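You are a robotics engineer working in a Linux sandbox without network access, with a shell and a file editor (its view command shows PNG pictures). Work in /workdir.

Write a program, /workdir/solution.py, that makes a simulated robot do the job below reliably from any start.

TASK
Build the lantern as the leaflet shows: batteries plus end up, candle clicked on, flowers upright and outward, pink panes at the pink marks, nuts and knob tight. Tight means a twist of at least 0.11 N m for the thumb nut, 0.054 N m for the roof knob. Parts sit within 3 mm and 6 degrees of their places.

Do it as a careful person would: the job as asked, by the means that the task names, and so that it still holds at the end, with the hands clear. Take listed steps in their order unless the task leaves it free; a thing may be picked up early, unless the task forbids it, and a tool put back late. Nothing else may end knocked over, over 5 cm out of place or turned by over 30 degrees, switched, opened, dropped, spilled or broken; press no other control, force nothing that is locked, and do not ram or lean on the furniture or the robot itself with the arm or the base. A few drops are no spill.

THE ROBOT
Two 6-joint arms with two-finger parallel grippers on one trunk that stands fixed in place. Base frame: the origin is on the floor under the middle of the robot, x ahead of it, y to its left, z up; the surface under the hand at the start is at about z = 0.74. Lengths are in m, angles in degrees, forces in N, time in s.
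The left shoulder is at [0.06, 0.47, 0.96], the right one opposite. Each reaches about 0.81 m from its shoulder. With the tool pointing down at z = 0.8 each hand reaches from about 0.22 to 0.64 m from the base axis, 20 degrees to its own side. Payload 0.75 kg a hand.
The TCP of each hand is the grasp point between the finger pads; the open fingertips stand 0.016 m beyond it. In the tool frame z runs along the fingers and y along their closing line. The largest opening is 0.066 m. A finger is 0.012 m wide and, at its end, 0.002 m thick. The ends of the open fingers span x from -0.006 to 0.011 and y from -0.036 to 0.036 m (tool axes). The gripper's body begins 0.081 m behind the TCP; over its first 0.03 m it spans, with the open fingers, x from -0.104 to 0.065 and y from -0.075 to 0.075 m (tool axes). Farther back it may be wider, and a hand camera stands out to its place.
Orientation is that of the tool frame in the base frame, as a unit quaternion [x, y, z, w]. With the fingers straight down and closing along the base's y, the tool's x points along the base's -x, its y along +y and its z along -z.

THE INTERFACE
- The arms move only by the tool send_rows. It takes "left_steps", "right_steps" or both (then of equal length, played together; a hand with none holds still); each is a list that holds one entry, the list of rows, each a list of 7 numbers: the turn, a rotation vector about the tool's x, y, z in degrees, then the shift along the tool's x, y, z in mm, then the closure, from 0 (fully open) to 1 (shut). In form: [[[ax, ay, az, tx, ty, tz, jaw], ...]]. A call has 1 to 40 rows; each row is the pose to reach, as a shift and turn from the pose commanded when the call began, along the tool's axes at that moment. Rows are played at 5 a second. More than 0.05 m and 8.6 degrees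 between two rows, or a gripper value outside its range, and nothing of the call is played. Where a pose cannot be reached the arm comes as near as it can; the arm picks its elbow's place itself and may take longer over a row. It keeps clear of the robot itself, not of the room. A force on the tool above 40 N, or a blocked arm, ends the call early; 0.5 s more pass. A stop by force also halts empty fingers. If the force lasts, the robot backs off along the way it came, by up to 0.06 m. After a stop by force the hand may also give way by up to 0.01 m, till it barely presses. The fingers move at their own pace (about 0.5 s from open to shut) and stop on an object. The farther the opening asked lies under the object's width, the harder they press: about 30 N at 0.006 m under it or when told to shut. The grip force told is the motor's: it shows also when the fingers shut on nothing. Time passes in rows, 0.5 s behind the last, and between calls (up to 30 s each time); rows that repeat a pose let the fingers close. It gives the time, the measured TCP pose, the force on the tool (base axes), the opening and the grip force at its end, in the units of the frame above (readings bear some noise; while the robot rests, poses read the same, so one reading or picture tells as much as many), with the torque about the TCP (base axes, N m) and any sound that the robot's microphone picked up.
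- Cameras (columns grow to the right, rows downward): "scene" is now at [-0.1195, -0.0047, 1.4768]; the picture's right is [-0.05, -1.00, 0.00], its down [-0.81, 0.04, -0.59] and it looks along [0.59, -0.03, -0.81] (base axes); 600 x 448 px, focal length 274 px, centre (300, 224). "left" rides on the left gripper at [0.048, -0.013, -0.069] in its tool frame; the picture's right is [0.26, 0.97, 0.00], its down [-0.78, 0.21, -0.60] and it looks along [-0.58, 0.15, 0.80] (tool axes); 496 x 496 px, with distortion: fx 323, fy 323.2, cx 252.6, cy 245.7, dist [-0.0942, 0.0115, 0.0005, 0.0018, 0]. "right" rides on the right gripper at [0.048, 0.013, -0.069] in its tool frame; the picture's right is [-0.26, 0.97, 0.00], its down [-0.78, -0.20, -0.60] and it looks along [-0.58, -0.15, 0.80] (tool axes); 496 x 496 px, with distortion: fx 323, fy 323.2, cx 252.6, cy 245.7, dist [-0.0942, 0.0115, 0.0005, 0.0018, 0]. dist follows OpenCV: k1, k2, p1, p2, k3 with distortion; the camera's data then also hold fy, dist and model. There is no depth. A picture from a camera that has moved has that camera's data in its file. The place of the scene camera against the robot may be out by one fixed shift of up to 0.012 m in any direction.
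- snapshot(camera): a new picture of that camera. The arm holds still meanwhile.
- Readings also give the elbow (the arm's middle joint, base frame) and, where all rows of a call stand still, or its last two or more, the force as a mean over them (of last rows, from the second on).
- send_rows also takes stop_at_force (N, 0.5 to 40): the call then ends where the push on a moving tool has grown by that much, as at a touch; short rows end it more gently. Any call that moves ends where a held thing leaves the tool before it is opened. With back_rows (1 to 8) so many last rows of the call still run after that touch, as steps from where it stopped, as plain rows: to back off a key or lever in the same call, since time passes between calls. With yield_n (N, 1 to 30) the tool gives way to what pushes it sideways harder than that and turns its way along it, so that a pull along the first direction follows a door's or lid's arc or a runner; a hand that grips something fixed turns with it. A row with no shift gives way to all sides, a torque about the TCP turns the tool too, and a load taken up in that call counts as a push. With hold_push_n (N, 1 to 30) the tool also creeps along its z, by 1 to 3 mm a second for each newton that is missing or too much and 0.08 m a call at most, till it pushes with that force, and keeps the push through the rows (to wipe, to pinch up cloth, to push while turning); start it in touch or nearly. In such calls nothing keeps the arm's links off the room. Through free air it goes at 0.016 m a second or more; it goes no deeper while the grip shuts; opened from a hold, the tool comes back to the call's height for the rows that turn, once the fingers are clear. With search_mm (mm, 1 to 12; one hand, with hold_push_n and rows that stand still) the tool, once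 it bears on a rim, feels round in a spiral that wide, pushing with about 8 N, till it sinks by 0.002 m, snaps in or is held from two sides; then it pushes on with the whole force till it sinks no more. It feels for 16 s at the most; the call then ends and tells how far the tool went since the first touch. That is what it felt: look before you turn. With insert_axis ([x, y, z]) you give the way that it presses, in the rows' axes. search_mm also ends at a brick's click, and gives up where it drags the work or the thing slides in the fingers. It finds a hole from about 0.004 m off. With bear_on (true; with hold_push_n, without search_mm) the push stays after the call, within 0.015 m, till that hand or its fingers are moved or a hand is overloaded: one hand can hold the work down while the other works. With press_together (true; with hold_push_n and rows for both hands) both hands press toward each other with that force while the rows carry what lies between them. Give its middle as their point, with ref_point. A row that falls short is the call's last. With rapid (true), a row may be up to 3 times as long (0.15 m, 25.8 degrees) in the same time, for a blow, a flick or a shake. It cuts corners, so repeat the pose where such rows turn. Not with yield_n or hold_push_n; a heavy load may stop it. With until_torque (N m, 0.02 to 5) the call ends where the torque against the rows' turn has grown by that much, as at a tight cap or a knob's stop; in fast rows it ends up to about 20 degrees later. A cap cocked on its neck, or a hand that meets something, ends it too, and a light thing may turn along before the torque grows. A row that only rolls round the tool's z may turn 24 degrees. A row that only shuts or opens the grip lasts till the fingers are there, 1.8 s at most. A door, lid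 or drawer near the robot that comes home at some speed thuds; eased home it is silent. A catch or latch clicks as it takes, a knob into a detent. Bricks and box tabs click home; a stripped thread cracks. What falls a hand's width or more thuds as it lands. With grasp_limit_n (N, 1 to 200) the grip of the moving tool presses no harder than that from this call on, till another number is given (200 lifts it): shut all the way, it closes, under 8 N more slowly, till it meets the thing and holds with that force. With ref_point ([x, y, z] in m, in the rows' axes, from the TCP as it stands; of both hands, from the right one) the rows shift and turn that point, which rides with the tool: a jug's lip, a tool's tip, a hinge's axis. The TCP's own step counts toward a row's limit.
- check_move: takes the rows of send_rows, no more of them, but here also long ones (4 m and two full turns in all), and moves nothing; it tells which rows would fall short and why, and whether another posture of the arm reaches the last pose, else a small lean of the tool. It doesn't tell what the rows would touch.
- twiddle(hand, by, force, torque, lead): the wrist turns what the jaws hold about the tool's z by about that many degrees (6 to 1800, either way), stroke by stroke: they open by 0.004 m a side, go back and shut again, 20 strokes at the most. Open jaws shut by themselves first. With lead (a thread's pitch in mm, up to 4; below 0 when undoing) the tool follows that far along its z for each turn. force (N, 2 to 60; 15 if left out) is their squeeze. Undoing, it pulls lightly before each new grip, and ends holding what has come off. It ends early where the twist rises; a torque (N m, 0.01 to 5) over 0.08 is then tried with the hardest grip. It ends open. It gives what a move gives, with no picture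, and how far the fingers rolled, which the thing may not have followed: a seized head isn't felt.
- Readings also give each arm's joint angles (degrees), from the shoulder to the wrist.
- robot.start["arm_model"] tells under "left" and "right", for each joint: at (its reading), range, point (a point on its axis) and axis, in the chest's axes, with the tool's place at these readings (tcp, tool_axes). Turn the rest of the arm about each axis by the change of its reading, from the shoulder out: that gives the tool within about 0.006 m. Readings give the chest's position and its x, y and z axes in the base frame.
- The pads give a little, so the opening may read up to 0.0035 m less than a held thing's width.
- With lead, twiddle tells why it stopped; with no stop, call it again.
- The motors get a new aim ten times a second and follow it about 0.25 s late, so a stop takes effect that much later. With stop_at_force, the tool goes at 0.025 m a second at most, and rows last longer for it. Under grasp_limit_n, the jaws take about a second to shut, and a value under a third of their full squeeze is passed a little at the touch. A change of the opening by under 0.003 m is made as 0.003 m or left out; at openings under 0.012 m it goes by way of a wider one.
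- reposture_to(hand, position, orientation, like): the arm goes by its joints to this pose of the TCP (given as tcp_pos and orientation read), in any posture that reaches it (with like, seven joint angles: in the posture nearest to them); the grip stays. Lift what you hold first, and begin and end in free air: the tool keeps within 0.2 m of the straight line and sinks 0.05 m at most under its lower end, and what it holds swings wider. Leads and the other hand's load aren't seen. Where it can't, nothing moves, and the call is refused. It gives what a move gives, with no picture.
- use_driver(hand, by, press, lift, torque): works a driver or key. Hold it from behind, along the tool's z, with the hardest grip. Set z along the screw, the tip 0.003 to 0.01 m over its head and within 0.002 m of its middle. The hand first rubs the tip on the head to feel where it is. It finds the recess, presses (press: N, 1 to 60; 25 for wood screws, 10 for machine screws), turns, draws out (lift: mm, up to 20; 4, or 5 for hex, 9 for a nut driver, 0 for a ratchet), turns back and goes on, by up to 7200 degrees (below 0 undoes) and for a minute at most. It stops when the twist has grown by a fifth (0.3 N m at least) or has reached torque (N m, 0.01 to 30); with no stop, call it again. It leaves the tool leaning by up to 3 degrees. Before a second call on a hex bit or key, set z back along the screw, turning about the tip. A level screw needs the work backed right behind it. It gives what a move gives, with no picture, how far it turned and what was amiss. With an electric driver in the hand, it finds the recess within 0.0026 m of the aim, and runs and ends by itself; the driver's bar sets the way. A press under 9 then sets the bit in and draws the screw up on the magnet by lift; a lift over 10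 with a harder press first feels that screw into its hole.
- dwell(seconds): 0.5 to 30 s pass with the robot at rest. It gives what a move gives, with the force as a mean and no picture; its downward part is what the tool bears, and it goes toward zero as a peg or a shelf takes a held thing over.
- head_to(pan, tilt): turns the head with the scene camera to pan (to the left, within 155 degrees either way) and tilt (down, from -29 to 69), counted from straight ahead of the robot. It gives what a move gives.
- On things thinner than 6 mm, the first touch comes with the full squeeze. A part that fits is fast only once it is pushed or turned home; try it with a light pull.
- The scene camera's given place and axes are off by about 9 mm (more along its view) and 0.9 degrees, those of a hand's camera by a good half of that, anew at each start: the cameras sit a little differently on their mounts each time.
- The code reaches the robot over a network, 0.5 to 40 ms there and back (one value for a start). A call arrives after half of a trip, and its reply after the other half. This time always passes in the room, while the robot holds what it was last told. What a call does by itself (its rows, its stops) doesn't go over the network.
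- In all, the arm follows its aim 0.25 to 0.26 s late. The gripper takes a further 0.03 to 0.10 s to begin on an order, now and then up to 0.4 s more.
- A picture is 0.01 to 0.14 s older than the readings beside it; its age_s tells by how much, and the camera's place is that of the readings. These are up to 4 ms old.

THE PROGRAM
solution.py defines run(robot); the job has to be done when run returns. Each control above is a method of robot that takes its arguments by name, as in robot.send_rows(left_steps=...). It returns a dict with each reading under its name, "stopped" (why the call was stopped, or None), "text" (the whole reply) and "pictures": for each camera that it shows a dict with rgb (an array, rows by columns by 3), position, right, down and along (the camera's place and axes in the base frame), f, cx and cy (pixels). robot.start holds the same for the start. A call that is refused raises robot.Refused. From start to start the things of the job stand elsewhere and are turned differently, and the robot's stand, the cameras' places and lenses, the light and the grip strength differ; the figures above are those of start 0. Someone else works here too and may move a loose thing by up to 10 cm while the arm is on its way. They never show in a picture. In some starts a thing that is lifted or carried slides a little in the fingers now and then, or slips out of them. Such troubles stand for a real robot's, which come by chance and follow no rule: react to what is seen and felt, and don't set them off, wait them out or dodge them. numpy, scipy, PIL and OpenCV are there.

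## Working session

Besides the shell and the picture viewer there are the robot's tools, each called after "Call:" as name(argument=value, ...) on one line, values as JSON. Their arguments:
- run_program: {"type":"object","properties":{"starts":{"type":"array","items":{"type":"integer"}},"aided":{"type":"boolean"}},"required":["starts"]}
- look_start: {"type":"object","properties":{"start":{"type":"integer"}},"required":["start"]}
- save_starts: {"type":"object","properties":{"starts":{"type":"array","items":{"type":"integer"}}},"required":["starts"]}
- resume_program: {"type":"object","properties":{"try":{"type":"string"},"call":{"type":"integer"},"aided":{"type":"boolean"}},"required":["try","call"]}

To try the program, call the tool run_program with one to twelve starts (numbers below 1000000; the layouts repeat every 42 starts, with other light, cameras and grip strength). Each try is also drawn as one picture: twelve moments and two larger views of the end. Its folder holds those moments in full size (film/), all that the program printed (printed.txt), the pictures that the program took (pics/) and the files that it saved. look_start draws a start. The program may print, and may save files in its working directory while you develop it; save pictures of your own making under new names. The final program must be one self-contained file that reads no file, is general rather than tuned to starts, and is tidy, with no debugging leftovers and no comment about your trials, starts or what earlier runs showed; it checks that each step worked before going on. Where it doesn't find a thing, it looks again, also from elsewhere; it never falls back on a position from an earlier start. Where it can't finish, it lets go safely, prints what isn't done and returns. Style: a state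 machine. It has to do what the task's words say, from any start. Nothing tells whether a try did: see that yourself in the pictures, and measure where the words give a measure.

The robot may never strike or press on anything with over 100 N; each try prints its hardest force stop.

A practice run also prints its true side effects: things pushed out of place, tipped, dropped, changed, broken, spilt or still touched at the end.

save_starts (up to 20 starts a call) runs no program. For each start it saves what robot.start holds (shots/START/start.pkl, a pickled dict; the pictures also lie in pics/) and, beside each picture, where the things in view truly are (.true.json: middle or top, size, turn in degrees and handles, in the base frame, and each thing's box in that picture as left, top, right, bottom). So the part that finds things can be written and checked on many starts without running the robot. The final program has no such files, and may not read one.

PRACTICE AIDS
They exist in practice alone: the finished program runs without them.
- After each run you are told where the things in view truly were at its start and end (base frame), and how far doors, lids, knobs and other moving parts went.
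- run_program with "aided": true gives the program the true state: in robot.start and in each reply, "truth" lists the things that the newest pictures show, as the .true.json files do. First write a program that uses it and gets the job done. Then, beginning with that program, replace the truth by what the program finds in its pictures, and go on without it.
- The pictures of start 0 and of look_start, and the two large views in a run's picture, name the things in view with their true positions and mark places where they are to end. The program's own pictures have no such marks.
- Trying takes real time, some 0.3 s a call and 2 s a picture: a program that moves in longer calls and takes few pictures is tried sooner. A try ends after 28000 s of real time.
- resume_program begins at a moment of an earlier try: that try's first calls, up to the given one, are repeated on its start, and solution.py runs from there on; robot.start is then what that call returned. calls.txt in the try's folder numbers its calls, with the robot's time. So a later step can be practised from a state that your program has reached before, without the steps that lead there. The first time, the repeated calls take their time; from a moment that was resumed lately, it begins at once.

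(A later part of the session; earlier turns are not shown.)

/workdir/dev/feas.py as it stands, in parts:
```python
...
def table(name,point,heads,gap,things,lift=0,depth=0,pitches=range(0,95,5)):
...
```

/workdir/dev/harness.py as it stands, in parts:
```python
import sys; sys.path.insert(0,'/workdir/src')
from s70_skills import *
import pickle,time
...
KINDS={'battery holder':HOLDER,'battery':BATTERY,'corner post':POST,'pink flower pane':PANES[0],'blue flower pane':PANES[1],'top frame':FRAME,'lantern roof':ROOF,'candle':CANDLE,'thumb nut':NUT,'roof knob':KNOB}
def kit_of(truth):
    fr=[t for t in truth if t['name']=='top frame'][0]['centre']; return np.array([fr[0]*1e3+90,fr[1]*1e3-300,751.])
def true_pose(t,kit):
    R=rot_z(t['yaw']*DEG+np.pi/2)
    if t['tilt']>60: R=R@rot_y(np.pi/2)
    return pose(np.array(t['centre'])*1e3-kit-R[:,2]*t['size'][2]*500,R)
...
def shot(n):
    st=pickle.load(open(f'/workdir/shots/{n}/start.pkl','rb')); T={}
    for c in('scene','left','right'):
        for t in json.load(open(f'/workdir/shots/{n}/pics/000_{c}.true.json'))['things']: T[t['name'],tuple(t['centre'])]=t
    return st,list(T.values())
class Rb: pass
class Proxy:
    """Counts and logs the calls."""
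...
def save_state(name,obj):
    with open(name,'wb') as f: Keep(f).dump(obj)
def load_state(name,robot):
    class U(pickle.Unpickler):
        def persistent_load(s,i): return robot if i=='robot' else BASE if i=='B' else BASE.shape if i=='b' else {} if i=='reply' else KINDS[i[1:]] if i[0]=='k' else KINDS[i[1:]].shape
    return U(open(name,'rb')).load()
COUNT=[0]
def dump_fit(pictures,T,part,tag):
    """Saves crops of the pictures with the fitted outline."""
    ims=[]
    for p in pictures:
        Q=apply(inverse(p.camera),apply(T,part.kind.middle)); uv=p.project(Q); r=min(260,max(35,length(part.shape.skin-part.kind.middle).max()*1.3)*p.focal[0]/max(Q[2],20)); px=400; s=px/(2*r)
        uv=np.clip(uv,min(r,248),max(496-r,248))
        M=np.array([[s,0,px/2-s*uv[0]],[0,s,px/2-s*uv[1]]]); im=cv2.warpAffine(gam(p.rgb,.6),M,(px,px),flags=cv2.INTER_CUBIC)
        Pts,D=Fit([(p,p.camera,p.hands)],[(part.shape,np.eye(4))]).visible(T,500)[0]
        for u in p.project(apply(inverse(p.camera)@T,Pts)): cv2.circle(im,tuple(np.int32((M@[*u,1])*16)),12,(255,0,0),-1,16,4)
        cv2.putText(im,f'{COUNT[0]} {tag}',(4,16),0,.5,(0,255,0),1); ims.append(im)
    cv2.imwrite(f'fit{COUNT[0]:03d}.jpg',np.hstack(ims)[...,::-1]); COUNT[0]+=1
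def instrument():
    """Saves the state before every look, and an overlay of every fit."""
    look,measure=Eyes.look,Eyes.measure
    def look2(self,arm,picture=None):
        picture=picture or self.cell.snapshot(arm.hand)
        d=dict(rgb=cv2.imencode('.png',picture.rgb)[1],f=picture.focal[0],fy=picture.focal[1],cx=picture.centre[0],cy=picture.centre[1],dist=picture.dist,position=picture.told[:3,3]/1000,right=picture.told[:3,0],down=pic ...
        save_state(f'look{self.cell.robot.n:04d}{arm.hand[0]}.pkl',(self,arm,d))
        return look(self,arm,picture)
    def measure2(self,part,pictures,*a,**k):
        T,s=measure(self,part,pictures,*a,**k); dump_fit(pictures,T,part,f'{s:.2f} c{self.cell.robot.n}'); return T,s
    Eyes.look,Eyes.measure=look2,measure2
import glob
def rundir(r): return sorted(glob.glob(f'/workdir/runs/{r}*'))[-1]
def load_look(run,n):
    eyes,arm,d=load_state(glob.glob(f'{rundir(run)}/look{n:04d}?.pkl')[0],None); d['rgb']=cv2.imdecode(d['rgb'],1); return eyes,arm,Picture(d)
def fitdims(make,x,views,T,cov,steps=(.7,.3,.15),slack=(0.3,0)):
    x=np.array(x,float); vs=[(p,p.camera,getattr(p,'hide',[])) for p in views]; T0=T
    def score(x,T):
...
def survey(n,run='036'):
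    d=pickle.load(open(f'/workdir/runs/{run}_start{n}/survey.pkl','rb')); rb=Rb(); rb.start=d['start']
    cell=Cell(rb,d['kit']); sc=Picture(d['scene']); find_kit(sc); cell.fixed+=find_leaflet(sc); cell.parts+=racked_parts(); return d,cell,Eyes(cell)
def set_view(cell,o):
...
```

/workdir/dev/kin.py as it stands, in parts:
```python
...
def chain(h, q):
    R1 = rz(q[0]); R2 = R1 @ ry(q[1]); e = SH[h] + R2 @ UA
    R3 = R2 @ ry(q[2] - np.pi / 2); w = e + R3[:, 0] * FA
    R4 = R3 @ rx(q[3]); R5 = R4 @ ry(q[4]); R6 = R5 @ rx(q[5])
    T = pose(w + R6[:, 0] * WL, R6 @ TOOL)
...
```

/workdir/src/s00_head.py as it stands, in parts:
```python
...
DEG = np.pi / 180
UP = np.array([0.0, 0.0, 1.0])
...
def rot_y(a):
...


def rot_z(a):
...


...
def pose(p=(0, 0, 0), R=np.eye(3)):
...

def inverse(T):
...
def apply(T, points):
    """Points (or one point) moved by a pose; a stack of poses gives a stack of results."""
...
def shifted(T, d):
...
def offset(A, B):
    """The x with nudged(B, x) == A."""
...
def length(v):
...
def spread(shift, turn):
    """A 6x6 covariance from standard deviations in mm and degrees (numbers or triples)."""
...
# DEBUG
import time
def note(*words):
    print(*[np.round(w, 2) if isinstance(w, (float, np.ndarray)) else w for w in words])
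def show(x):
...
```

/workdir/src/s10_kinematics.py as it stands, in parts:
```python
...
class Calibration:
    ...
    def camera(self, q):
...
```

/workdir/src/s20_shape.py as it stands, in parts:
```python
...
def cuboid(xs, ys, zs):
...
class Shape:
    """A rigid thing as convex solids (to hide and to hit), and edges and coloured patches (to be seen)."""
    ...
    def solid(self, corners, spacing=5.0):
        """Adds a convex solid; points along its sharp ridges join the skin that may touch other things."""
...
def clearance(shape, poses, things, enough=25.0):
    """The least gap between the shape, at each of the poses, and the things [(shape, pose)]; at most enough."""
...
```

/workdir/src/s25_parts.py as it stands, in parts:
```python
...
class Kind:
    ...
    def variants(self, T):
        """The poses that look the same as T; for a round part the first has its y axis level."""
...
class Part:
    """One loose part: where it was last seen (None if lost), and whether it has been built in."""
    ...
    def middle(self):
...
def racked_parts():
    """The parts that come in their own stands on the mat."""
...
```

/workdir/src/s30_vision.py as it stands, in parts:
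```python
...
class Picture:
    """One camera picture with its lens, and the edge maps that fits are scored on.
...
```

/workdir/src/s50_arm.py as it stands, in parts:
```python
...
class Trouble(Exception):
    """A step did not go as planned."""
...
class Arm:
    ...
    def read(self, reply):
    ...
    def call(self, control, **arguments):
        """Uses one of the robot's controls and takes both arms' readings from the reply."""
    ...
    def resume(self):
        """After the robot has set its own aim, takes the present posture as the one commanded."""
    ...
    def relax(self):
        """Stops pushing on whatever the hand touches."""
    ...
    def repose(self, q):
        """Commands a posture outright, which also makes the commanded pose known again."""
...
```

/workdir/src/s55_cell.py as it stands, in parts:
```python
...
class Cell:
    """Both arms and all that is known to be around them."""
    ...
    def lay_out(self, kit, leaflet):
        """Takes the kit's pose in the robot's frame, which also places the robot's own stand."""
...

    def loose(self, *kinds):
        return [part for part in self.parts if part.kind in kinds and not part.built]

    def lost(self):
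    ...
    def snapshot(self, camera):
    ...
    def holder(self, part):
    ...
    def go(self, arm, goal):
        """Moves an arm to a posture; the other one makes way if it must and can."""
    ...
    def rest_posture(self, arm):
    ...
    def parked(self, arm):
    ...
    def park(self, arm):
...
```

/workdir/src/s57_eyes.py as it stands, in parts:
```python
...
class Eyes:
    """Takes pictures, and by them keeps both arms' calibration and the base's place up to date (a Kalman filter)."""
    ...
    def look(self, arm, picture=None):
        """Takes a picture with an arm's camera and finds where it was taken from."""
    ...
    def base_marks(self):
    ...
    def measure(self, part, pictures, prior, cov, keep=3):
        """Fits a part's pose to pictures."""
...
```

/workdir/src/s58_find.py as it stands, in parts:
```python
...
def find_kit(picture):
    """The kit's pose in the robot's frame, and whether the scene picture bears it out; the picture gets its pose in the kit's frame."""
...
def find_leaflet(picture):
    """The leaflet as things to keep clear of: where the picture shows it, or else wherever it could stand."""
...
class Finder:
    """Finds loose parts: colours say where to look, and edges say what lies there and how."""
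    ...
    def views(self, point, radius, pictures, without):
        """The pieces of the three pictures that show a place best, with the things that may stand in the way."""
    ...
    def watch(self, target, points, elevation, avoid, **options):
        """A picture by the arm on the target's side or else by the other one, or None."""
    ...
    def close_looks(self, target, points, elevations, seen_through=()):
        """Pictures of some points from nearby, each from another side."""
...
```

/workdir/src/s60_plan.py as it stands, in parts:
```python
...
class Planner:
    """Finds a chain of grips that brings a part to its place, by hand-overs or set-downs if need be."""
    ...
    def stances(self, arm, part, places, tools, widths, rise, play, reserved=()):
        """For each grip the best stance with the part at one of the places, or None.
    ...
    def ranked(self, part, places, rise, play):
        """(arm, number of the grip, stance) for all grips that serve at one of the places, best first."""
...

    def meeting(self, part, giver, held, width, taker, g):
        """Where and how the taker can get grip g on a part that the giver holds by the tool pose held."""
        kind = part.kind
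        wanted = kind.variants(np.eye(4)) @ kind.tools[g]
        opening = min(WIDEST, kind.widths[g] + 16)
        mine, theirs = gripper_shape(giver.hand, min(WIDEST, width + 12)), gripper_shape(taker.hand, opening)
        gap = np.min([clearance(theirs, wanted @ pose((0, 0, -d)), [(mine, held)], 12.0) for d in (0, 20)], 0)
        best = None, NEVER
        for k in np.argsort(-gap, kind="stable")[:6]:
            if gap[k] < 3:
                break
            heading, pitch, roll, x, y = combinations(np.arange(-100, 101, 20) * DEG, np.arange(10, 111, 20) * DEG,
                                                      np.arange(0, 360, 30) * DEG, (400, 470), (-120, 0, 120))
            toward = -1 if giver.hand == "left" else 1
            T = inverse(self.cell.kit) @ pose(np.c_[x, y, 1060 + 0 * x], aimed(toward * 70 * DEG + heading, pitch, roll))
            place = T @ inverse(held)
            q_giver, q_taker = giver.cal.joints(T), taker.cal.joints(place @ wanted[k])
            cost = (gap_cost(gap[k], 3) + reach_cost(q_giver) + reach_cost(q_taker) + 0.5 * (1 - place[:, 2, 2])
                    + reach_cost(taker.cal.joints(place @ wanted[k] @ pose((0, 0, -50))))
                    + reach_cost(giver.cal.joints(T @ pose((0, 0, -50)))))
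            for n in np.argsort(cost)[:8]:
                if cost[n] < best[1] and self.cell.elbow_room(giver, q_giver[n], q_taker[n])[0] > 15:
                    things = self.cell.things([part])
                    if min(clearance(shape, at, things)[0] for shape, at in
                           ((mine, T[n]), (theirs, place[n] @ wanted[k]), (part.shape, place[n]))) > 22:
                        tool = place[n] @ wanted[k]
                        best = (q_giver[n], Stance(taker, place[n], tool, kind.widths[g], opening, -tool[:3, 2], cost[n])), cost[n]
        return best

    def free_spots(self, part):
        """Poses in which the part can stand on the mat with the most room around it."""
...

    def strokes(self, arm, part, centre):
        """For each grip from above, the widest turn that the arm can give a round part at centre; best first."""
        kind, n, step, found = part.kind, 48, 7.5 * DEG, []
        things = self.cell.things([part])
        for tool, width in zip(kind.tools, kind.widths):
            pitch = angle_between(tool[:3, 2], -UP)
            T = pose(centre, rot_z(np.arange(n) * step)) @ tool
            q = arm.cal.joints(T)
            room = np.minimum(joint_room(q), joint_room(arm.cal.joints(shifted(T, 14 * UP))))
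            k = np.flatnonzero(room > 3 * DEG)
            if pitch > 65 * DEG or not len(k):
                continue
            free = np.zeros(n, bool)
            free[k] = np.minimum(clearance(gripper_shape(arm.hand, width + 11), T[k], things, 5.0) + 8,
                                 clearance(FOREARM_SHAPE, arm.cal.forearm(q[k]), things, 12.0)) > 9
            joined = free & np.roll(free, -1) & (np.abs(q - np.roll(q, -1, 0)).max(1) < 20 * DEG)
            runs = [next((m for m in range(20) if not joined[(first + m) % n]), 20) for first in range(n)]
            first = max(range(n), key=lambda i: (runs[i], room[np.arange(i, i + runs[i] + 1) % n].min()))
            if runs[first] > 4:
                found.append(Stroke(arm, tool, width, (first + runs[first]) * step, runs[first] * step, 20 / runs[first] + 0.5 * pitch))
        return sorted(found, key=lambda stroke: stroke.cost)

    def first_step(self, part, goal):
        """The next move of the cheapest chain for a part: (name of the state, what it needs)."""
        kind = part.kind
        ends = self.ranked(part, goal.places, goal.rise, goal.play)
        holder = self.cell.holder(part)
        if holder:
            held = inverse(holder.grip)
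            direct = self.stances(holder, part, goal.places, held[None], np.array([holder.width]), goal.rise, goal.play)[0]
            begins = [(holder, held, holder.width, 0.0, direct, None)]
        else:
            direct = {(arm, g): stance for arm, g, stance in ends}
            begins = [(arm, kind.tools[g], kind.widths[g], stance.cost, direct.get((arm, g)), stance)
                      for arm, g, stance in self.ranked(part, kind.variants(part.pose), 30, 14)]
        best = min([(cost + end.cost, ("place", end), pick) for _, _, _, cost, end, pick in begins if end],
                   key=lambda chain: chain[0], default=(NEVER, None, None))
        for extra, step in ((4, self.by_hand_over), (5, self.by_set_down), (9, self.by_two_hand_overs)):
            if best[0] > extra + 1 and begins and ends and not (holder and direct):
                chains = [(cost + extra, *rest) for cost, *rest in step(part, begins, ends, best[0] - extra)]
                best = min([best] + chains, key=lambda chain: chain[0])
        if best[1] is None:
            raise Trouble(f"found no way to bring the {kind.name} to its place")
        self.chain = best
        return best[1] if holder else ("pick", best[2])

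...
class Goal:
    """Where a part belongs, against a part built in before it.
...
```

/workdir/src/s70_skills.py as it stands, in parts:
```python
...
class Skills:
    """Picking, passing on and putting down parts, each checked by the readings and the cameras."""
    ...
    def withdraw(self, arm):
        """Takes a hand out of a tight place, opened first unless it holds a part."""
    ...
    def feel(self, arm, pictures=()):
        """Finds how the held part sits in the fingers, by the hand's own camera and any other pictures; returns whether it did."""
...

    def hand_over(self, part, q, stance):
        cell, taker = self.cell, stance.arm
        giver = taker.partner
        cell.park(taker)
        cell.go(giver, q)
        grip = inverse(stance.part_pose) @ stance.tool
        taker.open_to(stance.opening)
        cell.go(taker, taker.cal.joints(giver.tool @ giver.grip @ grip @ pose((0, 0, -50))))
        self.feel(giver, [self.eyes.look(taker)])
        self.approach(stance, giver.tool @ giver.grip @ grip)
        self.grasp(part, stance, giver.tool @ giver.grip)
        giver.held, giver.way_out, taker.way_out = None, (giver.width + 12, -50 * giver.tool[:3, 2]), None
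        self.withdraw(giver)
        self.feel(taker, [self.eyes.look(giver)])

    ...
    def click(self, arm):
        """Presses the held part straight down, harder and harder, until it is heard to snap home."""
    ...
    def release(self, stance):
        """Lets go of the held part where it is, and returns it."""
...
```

```bash
cd /workdir; cat > src/s80_job.py <<'EOF'
from s70_skills import *


# ---------------------------------------------------------------- the job, as a state machine

def leaflet_steps(cell):
    """The goals in the leaflet's order; of like parts, those farthest from the robot come first."""
    base, (holder,), (frame,), (roof,) = cell.base, cell.loose(HOLDER), cell.loose(FRAME), cell.loose(ROOF)
    sides = [pose(R=rot_z(k * np.pi / 2)) @ pose((-50, 0, DECK)) for k in range(4)]
    return ([Goal(HOLDER, base, pose((0, 0, POCKET)), 6)]
            + [Goal(BATTERY, holder, pose((0, y, 9.4)), 36.4, drop=24) for y in (-BORE, BORE)]
            + [Goal(CANDLE, holder, pose((0, 0, 9.3)), 50)]
            + [Goal(POST, base, pose((x, y, POCKET)), ROD_TOP - POCKET) for x, y in RODS]
            + [Goal(PANES[k % 2], base, sides[k], 114, drop=12, hover=28) for k in (2, 1, 3, 0)]
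            + [Goal(FRAME, base, pose((0, 0, POCKET + 120)), 17)]
            + [Goal(NUT, base, pose((x, y, POCKET + 126)), 11.2, drop=7, play=11) for x, y in RODS]
            + [Goal(ROOF, frame, pose((0, 0, 0.4)), 5.6)]
            + [Goal(KNOB, roof, pose((0, 0, 46.4)), 7.6, drop=6.4, play=11)])


class Builder:
    """Each state is a method that does one step, checks it, and returns the next state; a Trouble leads to recover."""

    def __init__(self, robot):
        self.cell = Cell(robot)
        self.eyes, self.planner = Eyes(self.cell), Planner(self.cell)
        self.finder, self.skills = Finder(self.cell, self.eyes), Skills(self.cell, self.eyes, self.planner)
        self.goals = leaflet_steps(self.cell)
        self.part = self.move = self.last_seen = None
        self.pictures, self.passed_over = [], []
        self.troubles = self.regrips = 0
        self.ready = self.trusted = False

    def run(self, state):
        while state:
            note(f"[{self.cell.robot.n}]", state.__name__, self.part.kind.name if self.part else "")
            try:
                state = state()
            except Exception as trouble:
                if not isinstance(trouble, Trouble): import traceback; traceback.print_exc(file=sys.stdout)
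                self.troubles += 1
                print(f"Trouble: {trouble}")
                state = None if state == self.give_up else self.recover if self.troubles < 10 else self.give_up
        print("Not done: " + ", ".join(goal.kind.name for goal in self.goals) if self.goals else "The lantern is built.")

    @property
    def goal(self):
        return self.goals[0]

    def locate_kit(self):
        """With the arms out of the way, the scene camera shows where the kit and the leaflet are."""
        cell = self.cell
        for arm in cell.arms:
            arm.repose(cell.rest_posture(arm))
        for pan, tilt in ((0, 48), (-12, 55), (12, 42), (0, 62)):
            cell.arms[0].call("head_to", pan=pan, tilt=tilt)
            picture = cell.snapshot("scene")
            kit, found = find_kit(picture)
            if found:
                cell.lay_out(kit, find_leaflet(picture))
                return self.calibrate
        print("The kit is not to be seen.")
        return self.give_up

    def calibrate(self):
        """Each hand's camera looks at the base from several sides, which tells where that arm truly is."""
        cell, eyes, target = self.cell, self.eyes, np.array([-30, 0, 30.0])
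        cell.expect_anything(True)
        for arm in cell.arms:
            cell.park(arm.partner)
            lines = []
            for elevation in (70, 50, 40, 60, 75, 45, 65):
                picture = eyes.looks[arm.hand] < 3 and eyes.watch(arm, target, eyes.base_marks(), elevation, lines[-2:], distances=(280, 320))
                if picture:
                    note("  cal", arm.hand, picture.shares)
                    lines.append(target - picture.camera[:3, 3])
                    self.pictures += [picture.cut()] * (eyes.looks[arm.hand] > 0)
            if eyes.looks[arm.hand] < 3:
                raise Trouble(f"the {arm.hand} camera does not make out the base")
        self.ready = True
        return self.search

    def search(self):
        """Looks for all parts whose place is unknown."""
        cell = self.cell
        cell.expect_anything(True)
        self.finder.search(cell.lost(), self.last_seen, self.pictures)
        cell.expect_anything(False)
        self.pictures, self.last_seen = [], None
        return self.choose

    def choose(self):
        """Picks out the part for the next goal: the easiest to take, unless that one has given trouble."""
        if not self.goals:
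            return self.finish
        parts = [part for part in self.cell.loose(self.goal.kind) if part.pose is not None]
        if not parts:
            raise Trouble(f"found no {self.goal.kind.name}")
        self.part = min(parts, key=lambda part: 4 * self.passed_over.count(part) + self.planner.effort(part)) if parts[1:] else parts[0]
        return self.inspect

    def inspect(self):
        before = self.part.middle
        pictures = self.finder.inspect(self.part)
        if self.part.pose is None:
            self.pictures, self.last_seen = pictures, before
            raise Trouble(f"the {self.part.kind.name} is not where it was")
        self.trusted = self.trusted and length(self.part.middle - before) < 2.5
        return self.plan

    def plan(self):
        self.regrips += 1
        if self.regrips > 12:
            self.regrips = 0
            raise Trouble(f"gets no fit grip on the {self.part.kind.name}")
        name, self.move = self.planner.first_step(self.part, self.goal, self.lift())
        note("  chain", self.planner.chain[0], self.planner.chain[1][0], self.move.arm.hand if name != "hand_over" else "")
        return getattr(self, name)

    def lift(self):
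        """How far the part has to rise to be free; one that is stuck in its seat has farther to go."""
        away = self.part.pose[:3, 3] - self.goal.pose[:3, 3]
        return max(30.0, self.goal.depth + 10 - away[2]) if length(away[:2]) < 10 else 30.0

    def pick(self):
        self.trusted = not self.skills.pick(self.part, self.move, self.lift() + 2, self.trusted)
        return self.inspect if self.trusted else self.plan

    def hand_over(self):
        self.skills.hand_over(self.part, *self.move)
        return self.plan

    def set_down(self):
        self.skills.set_down(self.move)
        return self.inspect

    def place(self):
        self.skills.place(self.part, self.goal, self.move)
        if self.part.kind is CANDLE and not self.skills.click(self.move.arm):
            raise Trouble("the candle does not click on")
        self.skills.release(self.move)
        return self.verify

    def verify(self):
        """Checks that the part is in its seat, or on its thread."""
        part, goal = self.part, self.goal
        threaded = part.kind in (NUT, KNOB)
        part.pose = self.finder.check_seat(part, goal.pose, 6.0 * threaded)
        if part.pose is None:
            self.last_seen = goal.pose[:3, 3]
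            raise Trouble(f"the {part.kind.name} is not in its place")
        miss = offset(part.pose, goal.pose)
        note("  seated", show(miss), "base", show(offset(self.cell.base.pose, np.eye(4)))[[0, 1, 5]])
        if length(miss[:2]) > 2.6 or miss[2] > (8.5 if threaded else 2.6) or length(miss[3:]) > (12 if threaded else 5) * DEG:
            raise Trouble(f"the {part.kind.name} is not seated")
        part.built = True
        return self.screw if threaded else self.advance

    def screw(self):
        self.skills.screw(self.part, self.goal)
        return self.advance

    def advance(self):
        self.goals.pop(0)
        self.part, self.passed_over, self.troubles, self.regrips = None, [], 0, 0
        return self.choose

    def recover(self):
        """Frees the hands, and goes on from what they hold and what is known."""
        cell, part, fell_in = self.cell, self.part, False
        for arm in cell.arms:
            arm.relax()
            if arm.held and arm.empty:
                self.last_seen = apply(arm.tool @ arm.grip, part.kind.middle)
                fell_in = length((self.last_seen - self.goal.pose[:3, 3])[:2]) < 25
                arm.held = part.pose = None
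            self.skills.withdraw(arm)
        if not self.ready:
            return self.calibrate if len(cell.fixed) > 2 else self.locate_kit
        if cell.holder(part):
            self.skills.feel(cell.holder(part))
            return self.plan
        if part and part.built:
            part.built = False
            return self.verify
        self.passed_over.append(part)
        return self.verify if fell_in else self.search if self.last_seen is not None or not self.known() else self.choose

    def known(self):
        return any(part.pose is not None for part in self.cell.loose(self.goal.kind))

    def give_up(self):
        """Puts down what is held, and clears the hands."""
        for arm in self.cell.arms:
            if arm.held and arm.empty:
                arm.held = None
            self.skills.withdraw(arm)
            if arm.held:
                self.skills.set_down(self.planner.put_away(arm))
        return self.finish

    def finish(self):
        for arm in self.cell.arms:
            self.cell.park(arm)


def run(robot):
    builder = Builder(robot)
    builder.run(builder.locate_kit)
EOF
python - <<'EOF'
def sub(path, pairs):
    s=open(path).read()
    for a,b in pairs:
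        assert a in s,(path,a)
        s=s.replace(a,b)
    open(path,'w').write(s)
sub('/workdir/src/s00_head.py',[('import time\n','import time, sys\n')])
sub('/workdir/src/s55_cell.py',[('''    def loose(self''','''    def expect_anything(self, anything):
        """While parts are being looked for, the hands keep over all that could stand on the table."""
        shape = Shape()
        shape.solid(cuboid((-300, 220), (-540, 500), (TABLE, 90)), 1e3)
        self.unknown = [(shape, np.eye(4))] * anything

    def loose(self''')])
sub('/workdir/src/s60_plan.py',[('''    def meeting(self''','''    def effort(self, part):
        """The cost of the easiest grip on a part where it lies."""
        return min([stance.cost for _, _, stance in self.ranked(part, part.kind.variants(part.pose), 30, 14)[:1]] + [30])

    def meeting(self'''),
('def first_step(self, part, goal):','def first_step(self, part, goal, lift):'),
('self.ranked(part, kind.variants(part.pose), 30, 14)]\n        best','self.ranked(part, kind.variants(part.pose), lift, 14)]\n        best'),
('''    def strokes(self''','''    def put_away(self, arm):
        """A stance that rests the held part in its stand or on a free place, upright if the grip allows."""
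        part = arm.held
        things = [(p.shape, p.pose) for p in self.cell.parts if p is not part and p.pose is not None]
        stands = [p.pose for p in racked_parts() if p.kind is part.kind and clearance(part.shape, p.pose, things)[0] > 5]
        lying = [spot @ pose((0, 0, -(part.shape.skin @ R[2]).min()), rot_z(yaw) @ R) for R in part.kind.rests
                 for spot in self.free_spots(part)[:3] for yaw in np.arange(8) * np.pi / 4]
        for T in stands + lying:
            stance = self.stances(arm, part, part.kind.variants(T), inverse(arm.grip)[None], np.array([arm.width]), 30, 10)[0]
            if stance:
                return stance
        raise Trouble(f"found no place to put the {part.kind.name} down")

    def strokes(self''')])
s=open('/workdir/src/s58_find.py').read()
s+='''
    def check_seat(self, part, seat, over):
        """The pose of a part that should be at most over above its seat, or None if it is not to be seen there."""
        cell, kind = self.cell, part.kind
        part.pose = prior = shifted(seat, over * UP)
        pictures = [self.eyes.look(arm) for arm in cell.arms if not cell.parked(arm)]
        marks = apply(prior, kind.shape.skin[::len(kind.shape.skin) // 40 + 1])
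        marks = marks[marks[:, 2] >= np.percentile(marks[:, 2], 65)]
        for closer in (False, True):
            if closer:
                pictures = self.close_looks(marks.mean(0), np.vstack([marks, self.eyes.base_marks()]), (40, 25), [part])
            matches = [self.eyes.measure(part, pictures, shifted(prior, h * UP), spread((1, 1, 3), 2), 5)
                       for h in ((0, 9, 18) if closer else (0,))] if pictures else []
            match = max(matches, key=lambda match: match.merit, default=None)
            note("  seat", match and (match.shares, show(offset(match.pose, prior))))
            if match and (match.share > 0.35 if closer else (match.shares > 0.45).sum() > 1 and length(offset(match.pose, prior)[:3]) < 1.8):
                return match.pose
        return None
'''
open('/workdir/src/s58_find.py','w').write(s)

s=open('/workdir/dev/harness.py').read()
s=s.replace('from s70_skills import *','from s80_job import *')
s=s.replace("T,s=measure(self,part,pictures,*a,**k); dump_fit(pictures,T,part,f'{s:.2f} c{self.cell.robot.n}'); return T,s","m=measure(self,part,pictures,*a,**k); dump_fit(pictures,m.pose,part,f'{m.share:.2f}',self.cell.robot.n); return m")
s=s.replace("def dump_fit(pictures,T,part,tag):","def dump_fit(pictures,T,part,tag,n):")
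s=s.replace("""    cv2.imwrite(f'fit{COUNT[0]:03d}.jpg',np.hstack(ims)[...,::-1]); COUNT[0]+=1""","""    if ims: cv2.imwrite(f'fit{n:04d}_{COUNT[0]:03d}.jpg',np.hstack(ims)[...,::-1]); COUNT[0]+=1""")
s=s.replace("cv2.putText(im,f'{COUNT[0]} {tag}'","cv2.putText(im,f'c{n} {tag}'")
s=s.replace("uv=np.clip(uv,min(r,248),max(496-r,248))","uv=np.clip(uv,min(r,248),max(496-r,248)) if p.size[0]>400 else uv")
s=s.replace("    Eyes.look,Eyes.measure=look2,measure2","""    Eyes.look,Eyes.measure=look2,measure2
    identify=Finder.identify
    def identify2(self,kinds,point,pictures,without=(),hints=()):
        s=identify(self,kinds,point,pictures,without,hints)
        if s: dump_fit([v[0] for v in self.views(point,s.kind.radius,pictures,without)],s.pose,Part(s.kind,s.pose),f'id {s.edges:.2f} {s.colour:.2f}',self.cell.robot.n)
        return s
    Finder.identify=identify2""")
s=s.replace("cell=Cell(rb,d['kit']); sc=Picture(d['scene']); find_kit(sc); cell.fixed+=find_leaflet(sc); cell.parts+=racked_parts();","cell=Cell(rb); sc=Picture(d['scene']); find_kit(sc); cell.lay_out(d['kit'],find_leaflet(sc));")
s+='''
def dev_run(robot,resume=None,until=None):
    """Runs the builder with logging and a checkpoint at each choose."""
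    robot=Proxy(robot,resume[1] if resume else 0); instrument(); t0=time.time()
    b=load_state(f'{rundir(resume[0])}/ck{resume[1]}.pkl',robot) if resume else Builder(robot)
    for name in ('choose','plan','screw','verify','search'):
        def wrapped(self,f=getattr(Builder,name),name=name):
            self.resume_at=name; save_state(f'ck{robot.n}.pkl',self)
            if name=='choose':
                note('  time',int(time.time()-t0),'cpu',int(time.process_time()))
                if until is not None and 19-len(self.goals)>=until: return self.finish
            return f(self)
        wrapped.__name__=name; setattr(Builder,name,wrapped)
    try: b.run(getattr(b,b.resume_at) if resume else b.locate_kit)
    finally: pickle.dump(robot.log,open('log.pkl','wb'))
    import resource; print('calls',robot.n,'time',int(time.time()-t0),'cpu',int(time.process_time()),'MB',resource.getrusage(0).ru_maxrss//1024,'goals left',len(b.goals))
'''
open('/workdir/dev/harness.py','w').write(s)
EOF
cd dev; cat > plantest.py <<'EOF'
from harness import *
import s80_job
def layout(n):
    st,T=shot(n); rb=Rb(); rb.start=st; b=Builder(rb); cell=b.cell; kit=kit_of(T); sc=Picture(st['pictures']['scene']); find_kit(sc)
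    cell.lay_out(pose(kit),find_leaflet(sc))
    for a in cell.arms: a.q=a.aim=cell.rest_posture(a)
    for t in T:
        k=KINDS[t['name']]; p=next((p for p in cell.lost() if p.kind is k),None)
        if p:
            p.pose=true_pose(t,kit); c=np.array(t['centre'])*1e3-kit
            if 3<t['tilt']<60:
                h=np.pi if c[0]<-195 else 0 if c[0]>125 else np.sign(c[1])*np.pi/2; R=rot_z(h)@rot_y(t['tilt']*DEG)@rot_z(-h)@p.pose[:3,:3]; p.pose=pose(c-R[:,2]*t['size'][2]*500,R)
    return b
if __name__=='__main__':
  for n in map(int,sys.argv[1:]):
    b=layout(n); cell=b.cell; out=[]; t0=time.time()
    while b.goals:
        g=b.goal
        if b.known():
            b.choose(); t=time.time()
            try: b.planner.first_step(b.part,g,30); c=b.planner.chain; s=f'{c[0]:.1f}{c[1][0][0]}{c[2].arm.hand[0].upper()}'
            except Trouble: s=f'FAIL{b.part.middle.round()}'
            out.append(g.kind.name[-4:]+':'+s+(f'({time.time()-t:.0f}s)' if time.time()-t>3 else '')); p=b.part
        else: p=cell.loose(g.kind)[0]
        p.pose,p.built=g.pose,True; b.advance()
    print(n,' '.join(out),f'{time.time()-t0:.0f}s',flush=True)
EOF
(python plantest.py $(seq 0 20) > /tmp/a.txt 2>&1 & python plantest.py $(seq 21 41) > /tmp/b.txt 2>&1; wait); cat /tmp/a.txt /tmp/b.txt | grep -v leaflet | sed 's/post:[^ ]* //g; s/pane://g; s/ nut://g'
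```

```text
0 lder:9.7sR ndle:1.9pR 7.2hR 0.8pR 4.2pR 0.7pR rame:1.2pL 3.1pR 2.7pR 2.7pR 2.4pR roof:0.4pL 6s
1 lder:8.5sR tery:0.7pL ndle:5.8hR 7.2hR 0.8pR 4.2pR 0.7pR rame:1.2pL 3.0pR 2.7pR 2.6pR roof:0.4pL 6s
2 lder:7.2pR tery:8.4hR tery:FAIL[104. 186.  25.] ndle:5.9hR 7.2hR 0.8pR 4.2pR 0.7pR rame:1.2pL 2.2pR 2.7pR roof:0.4pL 5s
3 lder:4.4pR tery:1.1pR tery:1.0pR ndle:1.6pR 14.2hR 0.8pR 2.1pR 1.0pR rame:2.5pL 2.4pR 2.6pR roof:0.6pR 4s
4 lder:3.7pR tery:1.2pR tery:5.5pR ndle:1.4pR 7.2hR 0.8pR 4.2pR 0.7pR rame:1.2pL 2.9pL 3.1pR roof:0.4pL 4s
5 lder:3.5pR tery:0.6pL tery:1.2pR ndle:1.2pR 7.2hR 0.8pR 4.2pR 0.7pR rame:1.2pL 3.2pR 2.7pR roof:0.4pL 4s
6 lder:3.7pR tery:0.8pL ndle:5.6hR 7.2hR 0.8pR 4.2pR 0.7pR rame:1.2pL 2.9pL 2.7pR 2.6pR roof:0.4pL 5s
7 lder:3.2pR tery:1.2pR tery:1.3pL ndle:1.4pR 7.2hR 0.8pR 4.2pR 0.7pR rame:1.2pL 3.2pR 2.6pR roof:0.4pL 4s
8 lder:5.3pR tery:1.1pR tery:0.9pR ndle:1.7pR 14.2hR 0.8pR 2.1pR 1.0pR rame:2.5pL 3.7pR 3.1pR roof:0.7pL 3s
9 lder:9.3sR tery:1.7pR tery:FAIL[ 143. -133.   -4.] ndle:1.5pR 14.7hR 1.5pR 9.0hR 1.4pR rame:1.4pL 3.4pL 3.9pR roof:0.5pL 5s
10 lder:3.4pR tery:0.7pL tery:8.5hR ndle:6.2hR 7.2hR 0.8pR 4.2pR 0.7pR rame:1.2pL 3.1pR 2.6pR roof:0.4pL 5s
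11 lder:3.3pR tery:0.7pL tery:1.2pR ndle:1.4pR 7.2hR 0.8pR 4.2pR 0.7pR rame:1.2pL 3.0pL 2.6pR roof:0.4pL 5s
12 lder:3.1pR tery:FAIL[ 98. 144.  25.] tery:FAIL[ 144. -111.   -4.] ndle:1.4pR 7.2hR 0.8pR 4.2pR 0.7pR rame:1.2pL 3.0pL 2.7pR roof:0.4pL 4s
13 lder:3.3pL tery:1.2pR tery:6.5pR ndle:1.6pR 7.2hR 0.8pR 4.2pR 0.7pR rame:1.2pL 3.1pR 2.7pR roof:0.4pL 4s
14 lder:4.6pR tery:1.1pR tery:0.9pR ndle:4.7pR 14.2hR 0.8pR 2.1pR 1.0pR rame:2.5pL 3.0pR 2.6pR roof:0.7pL 4s
15 lder:3.5pR tery:0.7pL tery:1.2pR ndle:2.2pR 7.2hR 0.8pR 4.2pR 0.7pR rame:1.2pL 3.0pL 2.6pR roof:0.4pL 5s
16 lder:3.4pR tery:0.8pL tery:1.2pR ndle:1.4pR 7.2hR 0.8pR 4.2pR 0.7pR rame:1.2pL 3.1pR 4.5pL roof:0.4pL 5s
17 lder:3.2pR tery:2.6pL tery:3.5pL ndle:1.6pR 14.2hR 0.8pR 2.1pR 1.0pR rame:2.5pL 3.0pR 2.6pR roof:0.6pR 4s
18 lder:4.5pR tery:1.6pR tery:1.1pR ndle:1.6pR 14.2hR 0.8pR 2.1pR 1.0pR rame:2.5pL 3.0pR 2.7pR roof:0.7pL 4s
19 lder:5.7pR tery:1.1pR ndle:1.6pR 14.2hR 0.8pR 2.1pR 1.0pR rame:2.5pL 3.1pR 2.7pR 2.6pR roof:0.5pR 4s
20 lder:7.2pR tery:1.3pR tery:1.2pR ndle:1.4pR 7.2hR 0.8pR 4.2pR 0.7pR rame:1.2pL 3.1pR 2.6pR roof:0.4pL 5s
21 lder:3.2pL tery:0.7pL tery:1.2pR ndle:1.4pR 7.2hR 0.8pR 4.2pR 0.7pR rame:1.2pL 3.1pR 2.7pR roof:0.4pL 5s
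22 lder:3.7pR tery:1.2pR tery:1.3pL ndle:2.0pR 7.2hR 0.8pR 4.2pR 0.7pR rame:1.2pL 3.2pR 2.7pR roof:0.4pL 5s
23 lder:1.4pR tery:2.4pL ndle:3.3pR 2.2pR 0.6pR 1.9pR 0.5pR rame:1.1pL 2.7pR 2.6pR 2.6pR roof:0.4pL 4s
24 lder:6.4pL tery:2.1pR ndle:1.8pR 1.3pR 0.4pR 0.8pR 0.4pR rame:2.7pL 2.7pR 2.5pR 2.4pR roof:0.4pR 5s
25 lder:6.5pR tery:0.7pL tery:16.4hL ndle:1.4pR 7.2hR 0.8pR 4.2pR 0.7pR rame:1.2pL 3.1pR 2.6pR roof:0.4pL 5s
26 lder:4.4pR tery:0.4pR tery:1.0pR ndle:3.2pR 1.3pR 0.4pR 0.8pR 0.4pR rame:2.7pL 2.7pR 2.4pR roof:0.9pL 4s
27 lder:1.1pR tery:1.9pL tery:0.7pR ndle:2.3pR 2.5pR 0.5pR 1.3pR 0.6pR rame:1.4pL 2.7pR 2.6pR roof:0.5pL 4s
28 lder:2.9pL tery:0.7pL tery:1.3pR ndle:5.8hR 7.2hR 0.8pR 4.2pR 0.7pR rame:1.2pL 3.1pR 2.7pR roof:0.4pL 5s
29 lder:3.1pR tery:0.7pL ndle:2.4pR 7.2hR 0.8pR 4.2pR 0.7pR rame:1.2pL 2.6pL 2.7pR 2.7pR roof:0.4pL 4s
30 lder:7.2pR tery:3.0pR tery:7.8pL ndle:1.4pR 7.2hR 0.8pR 4.2pR 0.7pR rame:1.2pL 3.1pR 2.7pR roof:0.4pL 4s
31 lder:0.6pR tery:0.4pR tery:1.4pL ndle:2.4pR 1.0pR 0.4pR 0.9pR 0.4pR rame:1.3pL 2.6pR 2.3pR roof:0.4pL 4s
32 lder:6.2pR tery:2.6pL tery:0.9pR ndle:1.6pR 14.2hR 0.8pR 2.1pR 1.0pR rame:2.5pL 3.0pR 2.7pR roof:0.6pR 4s
33 lder:1.7pR tery:0.7pR tery:FAIL[143. -80.  -4.] ndle:5.8hR 2.5pR 0.5pR 1.3pR 0.6pR rame:1.4pL 2.7pR 1.9pR roof:0.6pL 4s
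34 lder:5.6pR tery:2.9pL tery:6.7pL ndle:1.6pR 14.2hR 0.8pR 2.1pR 1.0pR rame:2.5pL 3.0pR 2.6pR roof:0.7pL 3s
35 lder:4.5pR tery:1.6pR tery:1.6pR ndle:2.8pR 14.7hR 1.5pR 9.0hR 1.4pR rame:1.4pL 3.0pR 2.7pR roof:0.5pL 5s
36 lder:3.4pR tery:1.1pR tery:1.2pR ndle:1.6pR 14.2hR 0.8pR 2.1pR 1.0pR rame:2.5pL 3.0pR 2.7pR roof:0.7pL 4s
37 lder:1.4pR tery:0.5pR tery:0.7pR ndle:0.7pR 1.0pR 0.4pR 0.9pR 0.4pR rame:1.3pL 2.6pR 2.3pR roof:0.4pL 5s
38 lder:4.4pL tery:1.6pL tery:FAIL[128.  75.  14.] ndle:1.5pR 14.7hR 1.5pR 9.0hR 1.4pR rame:1.4pL 3.5pR 3.0pR roof:0.5pL 5s
39 lder:3.3pR tery:1.2pR tery:FAIL[127.  97.  14.] ndle:1.4pR 7.2hR 0.8pR 4.2pR 0.7pR rame:1.2pL 2.0pR 2.7pR roof:0.4pL 5s
40 lder:FAIL[ 152. -317.   12.] tery:1.7pR tery:1.7pL ndle:1.5pR 14.7hR 1.5pR 9.0hR 1.4pR rame:1.4pL 3.5pL 2.6pR roof:0.5pL 5s
41 lder:4.4pR tery:2.7pL tery:FAIL[128. 138.  14.] ndle:1.4pR 14.2hR 0.8pR 2.1pR 1.0pR rame:2.5pL 2.1pR 2.7pR roof:0.7pL 4s
```

```bash
cd /workdir; ls; wc -l src/*.py dev/*.py; cat solution.py | head -50
```

```text
dev
old
pics
runs
shots
solution.py
src
start0
v
   148 src/s00_head.py
    98 src/s10_kinematics.py
   142 src/s20_shape.py
   263 src/s25_parts.py
   261 src/s30_vision.py
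   213 src/s50_arm.py
   137 src/s55_cell.py
   158 src/s57_eyes.py
   256 src/s58_find.py
   259 src/s60_plan.py
   346 src/s70_skills.py
   209 src/s80_job.py
    17 dev/cam.py
    33 dev/colours.py
    10 dev/colplot.py
     1 dev/config.py
    73 dev/ex.py
    26 dev/feas.py
    11 dev/findtest.py
    15 dev/fitarm0.py
    12 dev/fitarm1.py
    42 dev/fitcal.py
    90 dev/fitfinger.py
    82 dev/fitkit.py
     6 dev/fits.py
    18 dev/gripview.py
   145 dev/harness.py
    54 dev/kin.py
    16 dev/leaf.py
    39 dev/meas.py
    10 dev/odd.py
    26 dev/plantest.py
    10 dev/prep.py
    14 dev/replay.py
    10 dev/show.py
    37 dev/sol_seq1.py
    45 dev/sol_seq2.py
    27 dev/stiff.py
     7 dev/t.py
    13 dev/t2.py
  3379 total
import sys; sys.path.insert(0, '/workdir/dev')
from harness import *
def find_kit(picture):
    group = [(racks_shape(), np.eye(4)), (BASE.shape, np.eye(4))] + [(part.shape, part.pose) for part in racked_parts()]
    fit = Fit([(picture, picture.told, [])], group)
    m=max((fit.solve(pose((x,y,751)),spread((25,25,6),(.7,.7,1.5)),4) for x in (440,520) for y in (-90,-10,70)),key=lambda m:m.share)
    return pose(np.r_[m.pose[:2,3],751],rot_z(rot_log(m.pose[:3,:3])[2]))
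def run(robot):
    robot=Proxy(robot); truth={(t['name'],tuple(t['centre'])):t for t in robot.start['truth']}
    kit=find_kit(Picture(robot.start['pictures']['scene']))
    cell=Cell(robot,kit); cell.parts+=racked_parts(); eyes=Eyes(cell); out=[]
    look=Eyes.look
    def look2(self,arm,picture=None):
        p=look(self,arm,picture); truth.update({(t['name'],tuple(t['centre'])):t for t in robot.truth or []})
        out.append(dict(hand=arm.hand,q=[a.q for a in cell.arms],gap=[a.gap for a in cell.arms],camera=p.camera,shares=p.shares,data=dict(rgb=cv2.imencode('.png',p.rgb)[1],f=p.focal[0],fy=p.focal[1],cx=p.centre[0],cy=p.centre[1],dist=p.dist,position=p.told[:3,3]/1000,right=p.told[:3,0],down=p.told[:3,1],along=p.told[:3,2])))
        return p
    Eyes.look=look2
    try:
        for a in cell.arms: eyes.look(a,Picture(robot.start['pictures'][a.hand]))
        for a in cell.arms: a.repose(cell.rest_posture(a))
        scene=robot.snapshot(camera='scene')['pictures']['scene']
        fog=Shape(); fog.solid(cuboid((-300,220),(-500,480),(0,100)),1e3); cell.fixed.append((fog,np.eye(4)))
        lid=Part(NUT,np.eye(4)); lid.shape=fog; cell.fixed.pop(); 
        for a,s in zip(cell.arms,(1,-1)):
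            avoid=[]
            for e in (70,50):
                p=eyes.watch(a,(-30,0,30.),eyes.base_marks(),e,avoid,distances=(280,320),reserved=[(fog,np.eye(4))]); avoid.append((0,0,30)-p.camera[:3,3])
            for x,y in ((-150,100),(-150,320),(100,320),(110,110)):
                c=np.array([x,s*y,0.])
                eyes.watch(a,c,square(*c,200,200),85,distances=(320,),reserved=[(fog,np.eye(4))])
            cell.park(a)
    finally:
        pickle.dump(dict(kit=kit,out=out,truth=list(truth.values()),scene=scene,start={k:v for k,v in robot.start.items() if k!='pictures'}),open('survey.pkl','wb'))
    print(' '.join('%s/%s'%tuple('-' if o['shares'][k] is None else int(100*o['shares'][k]) for k in (True,False)) for o in out))
```

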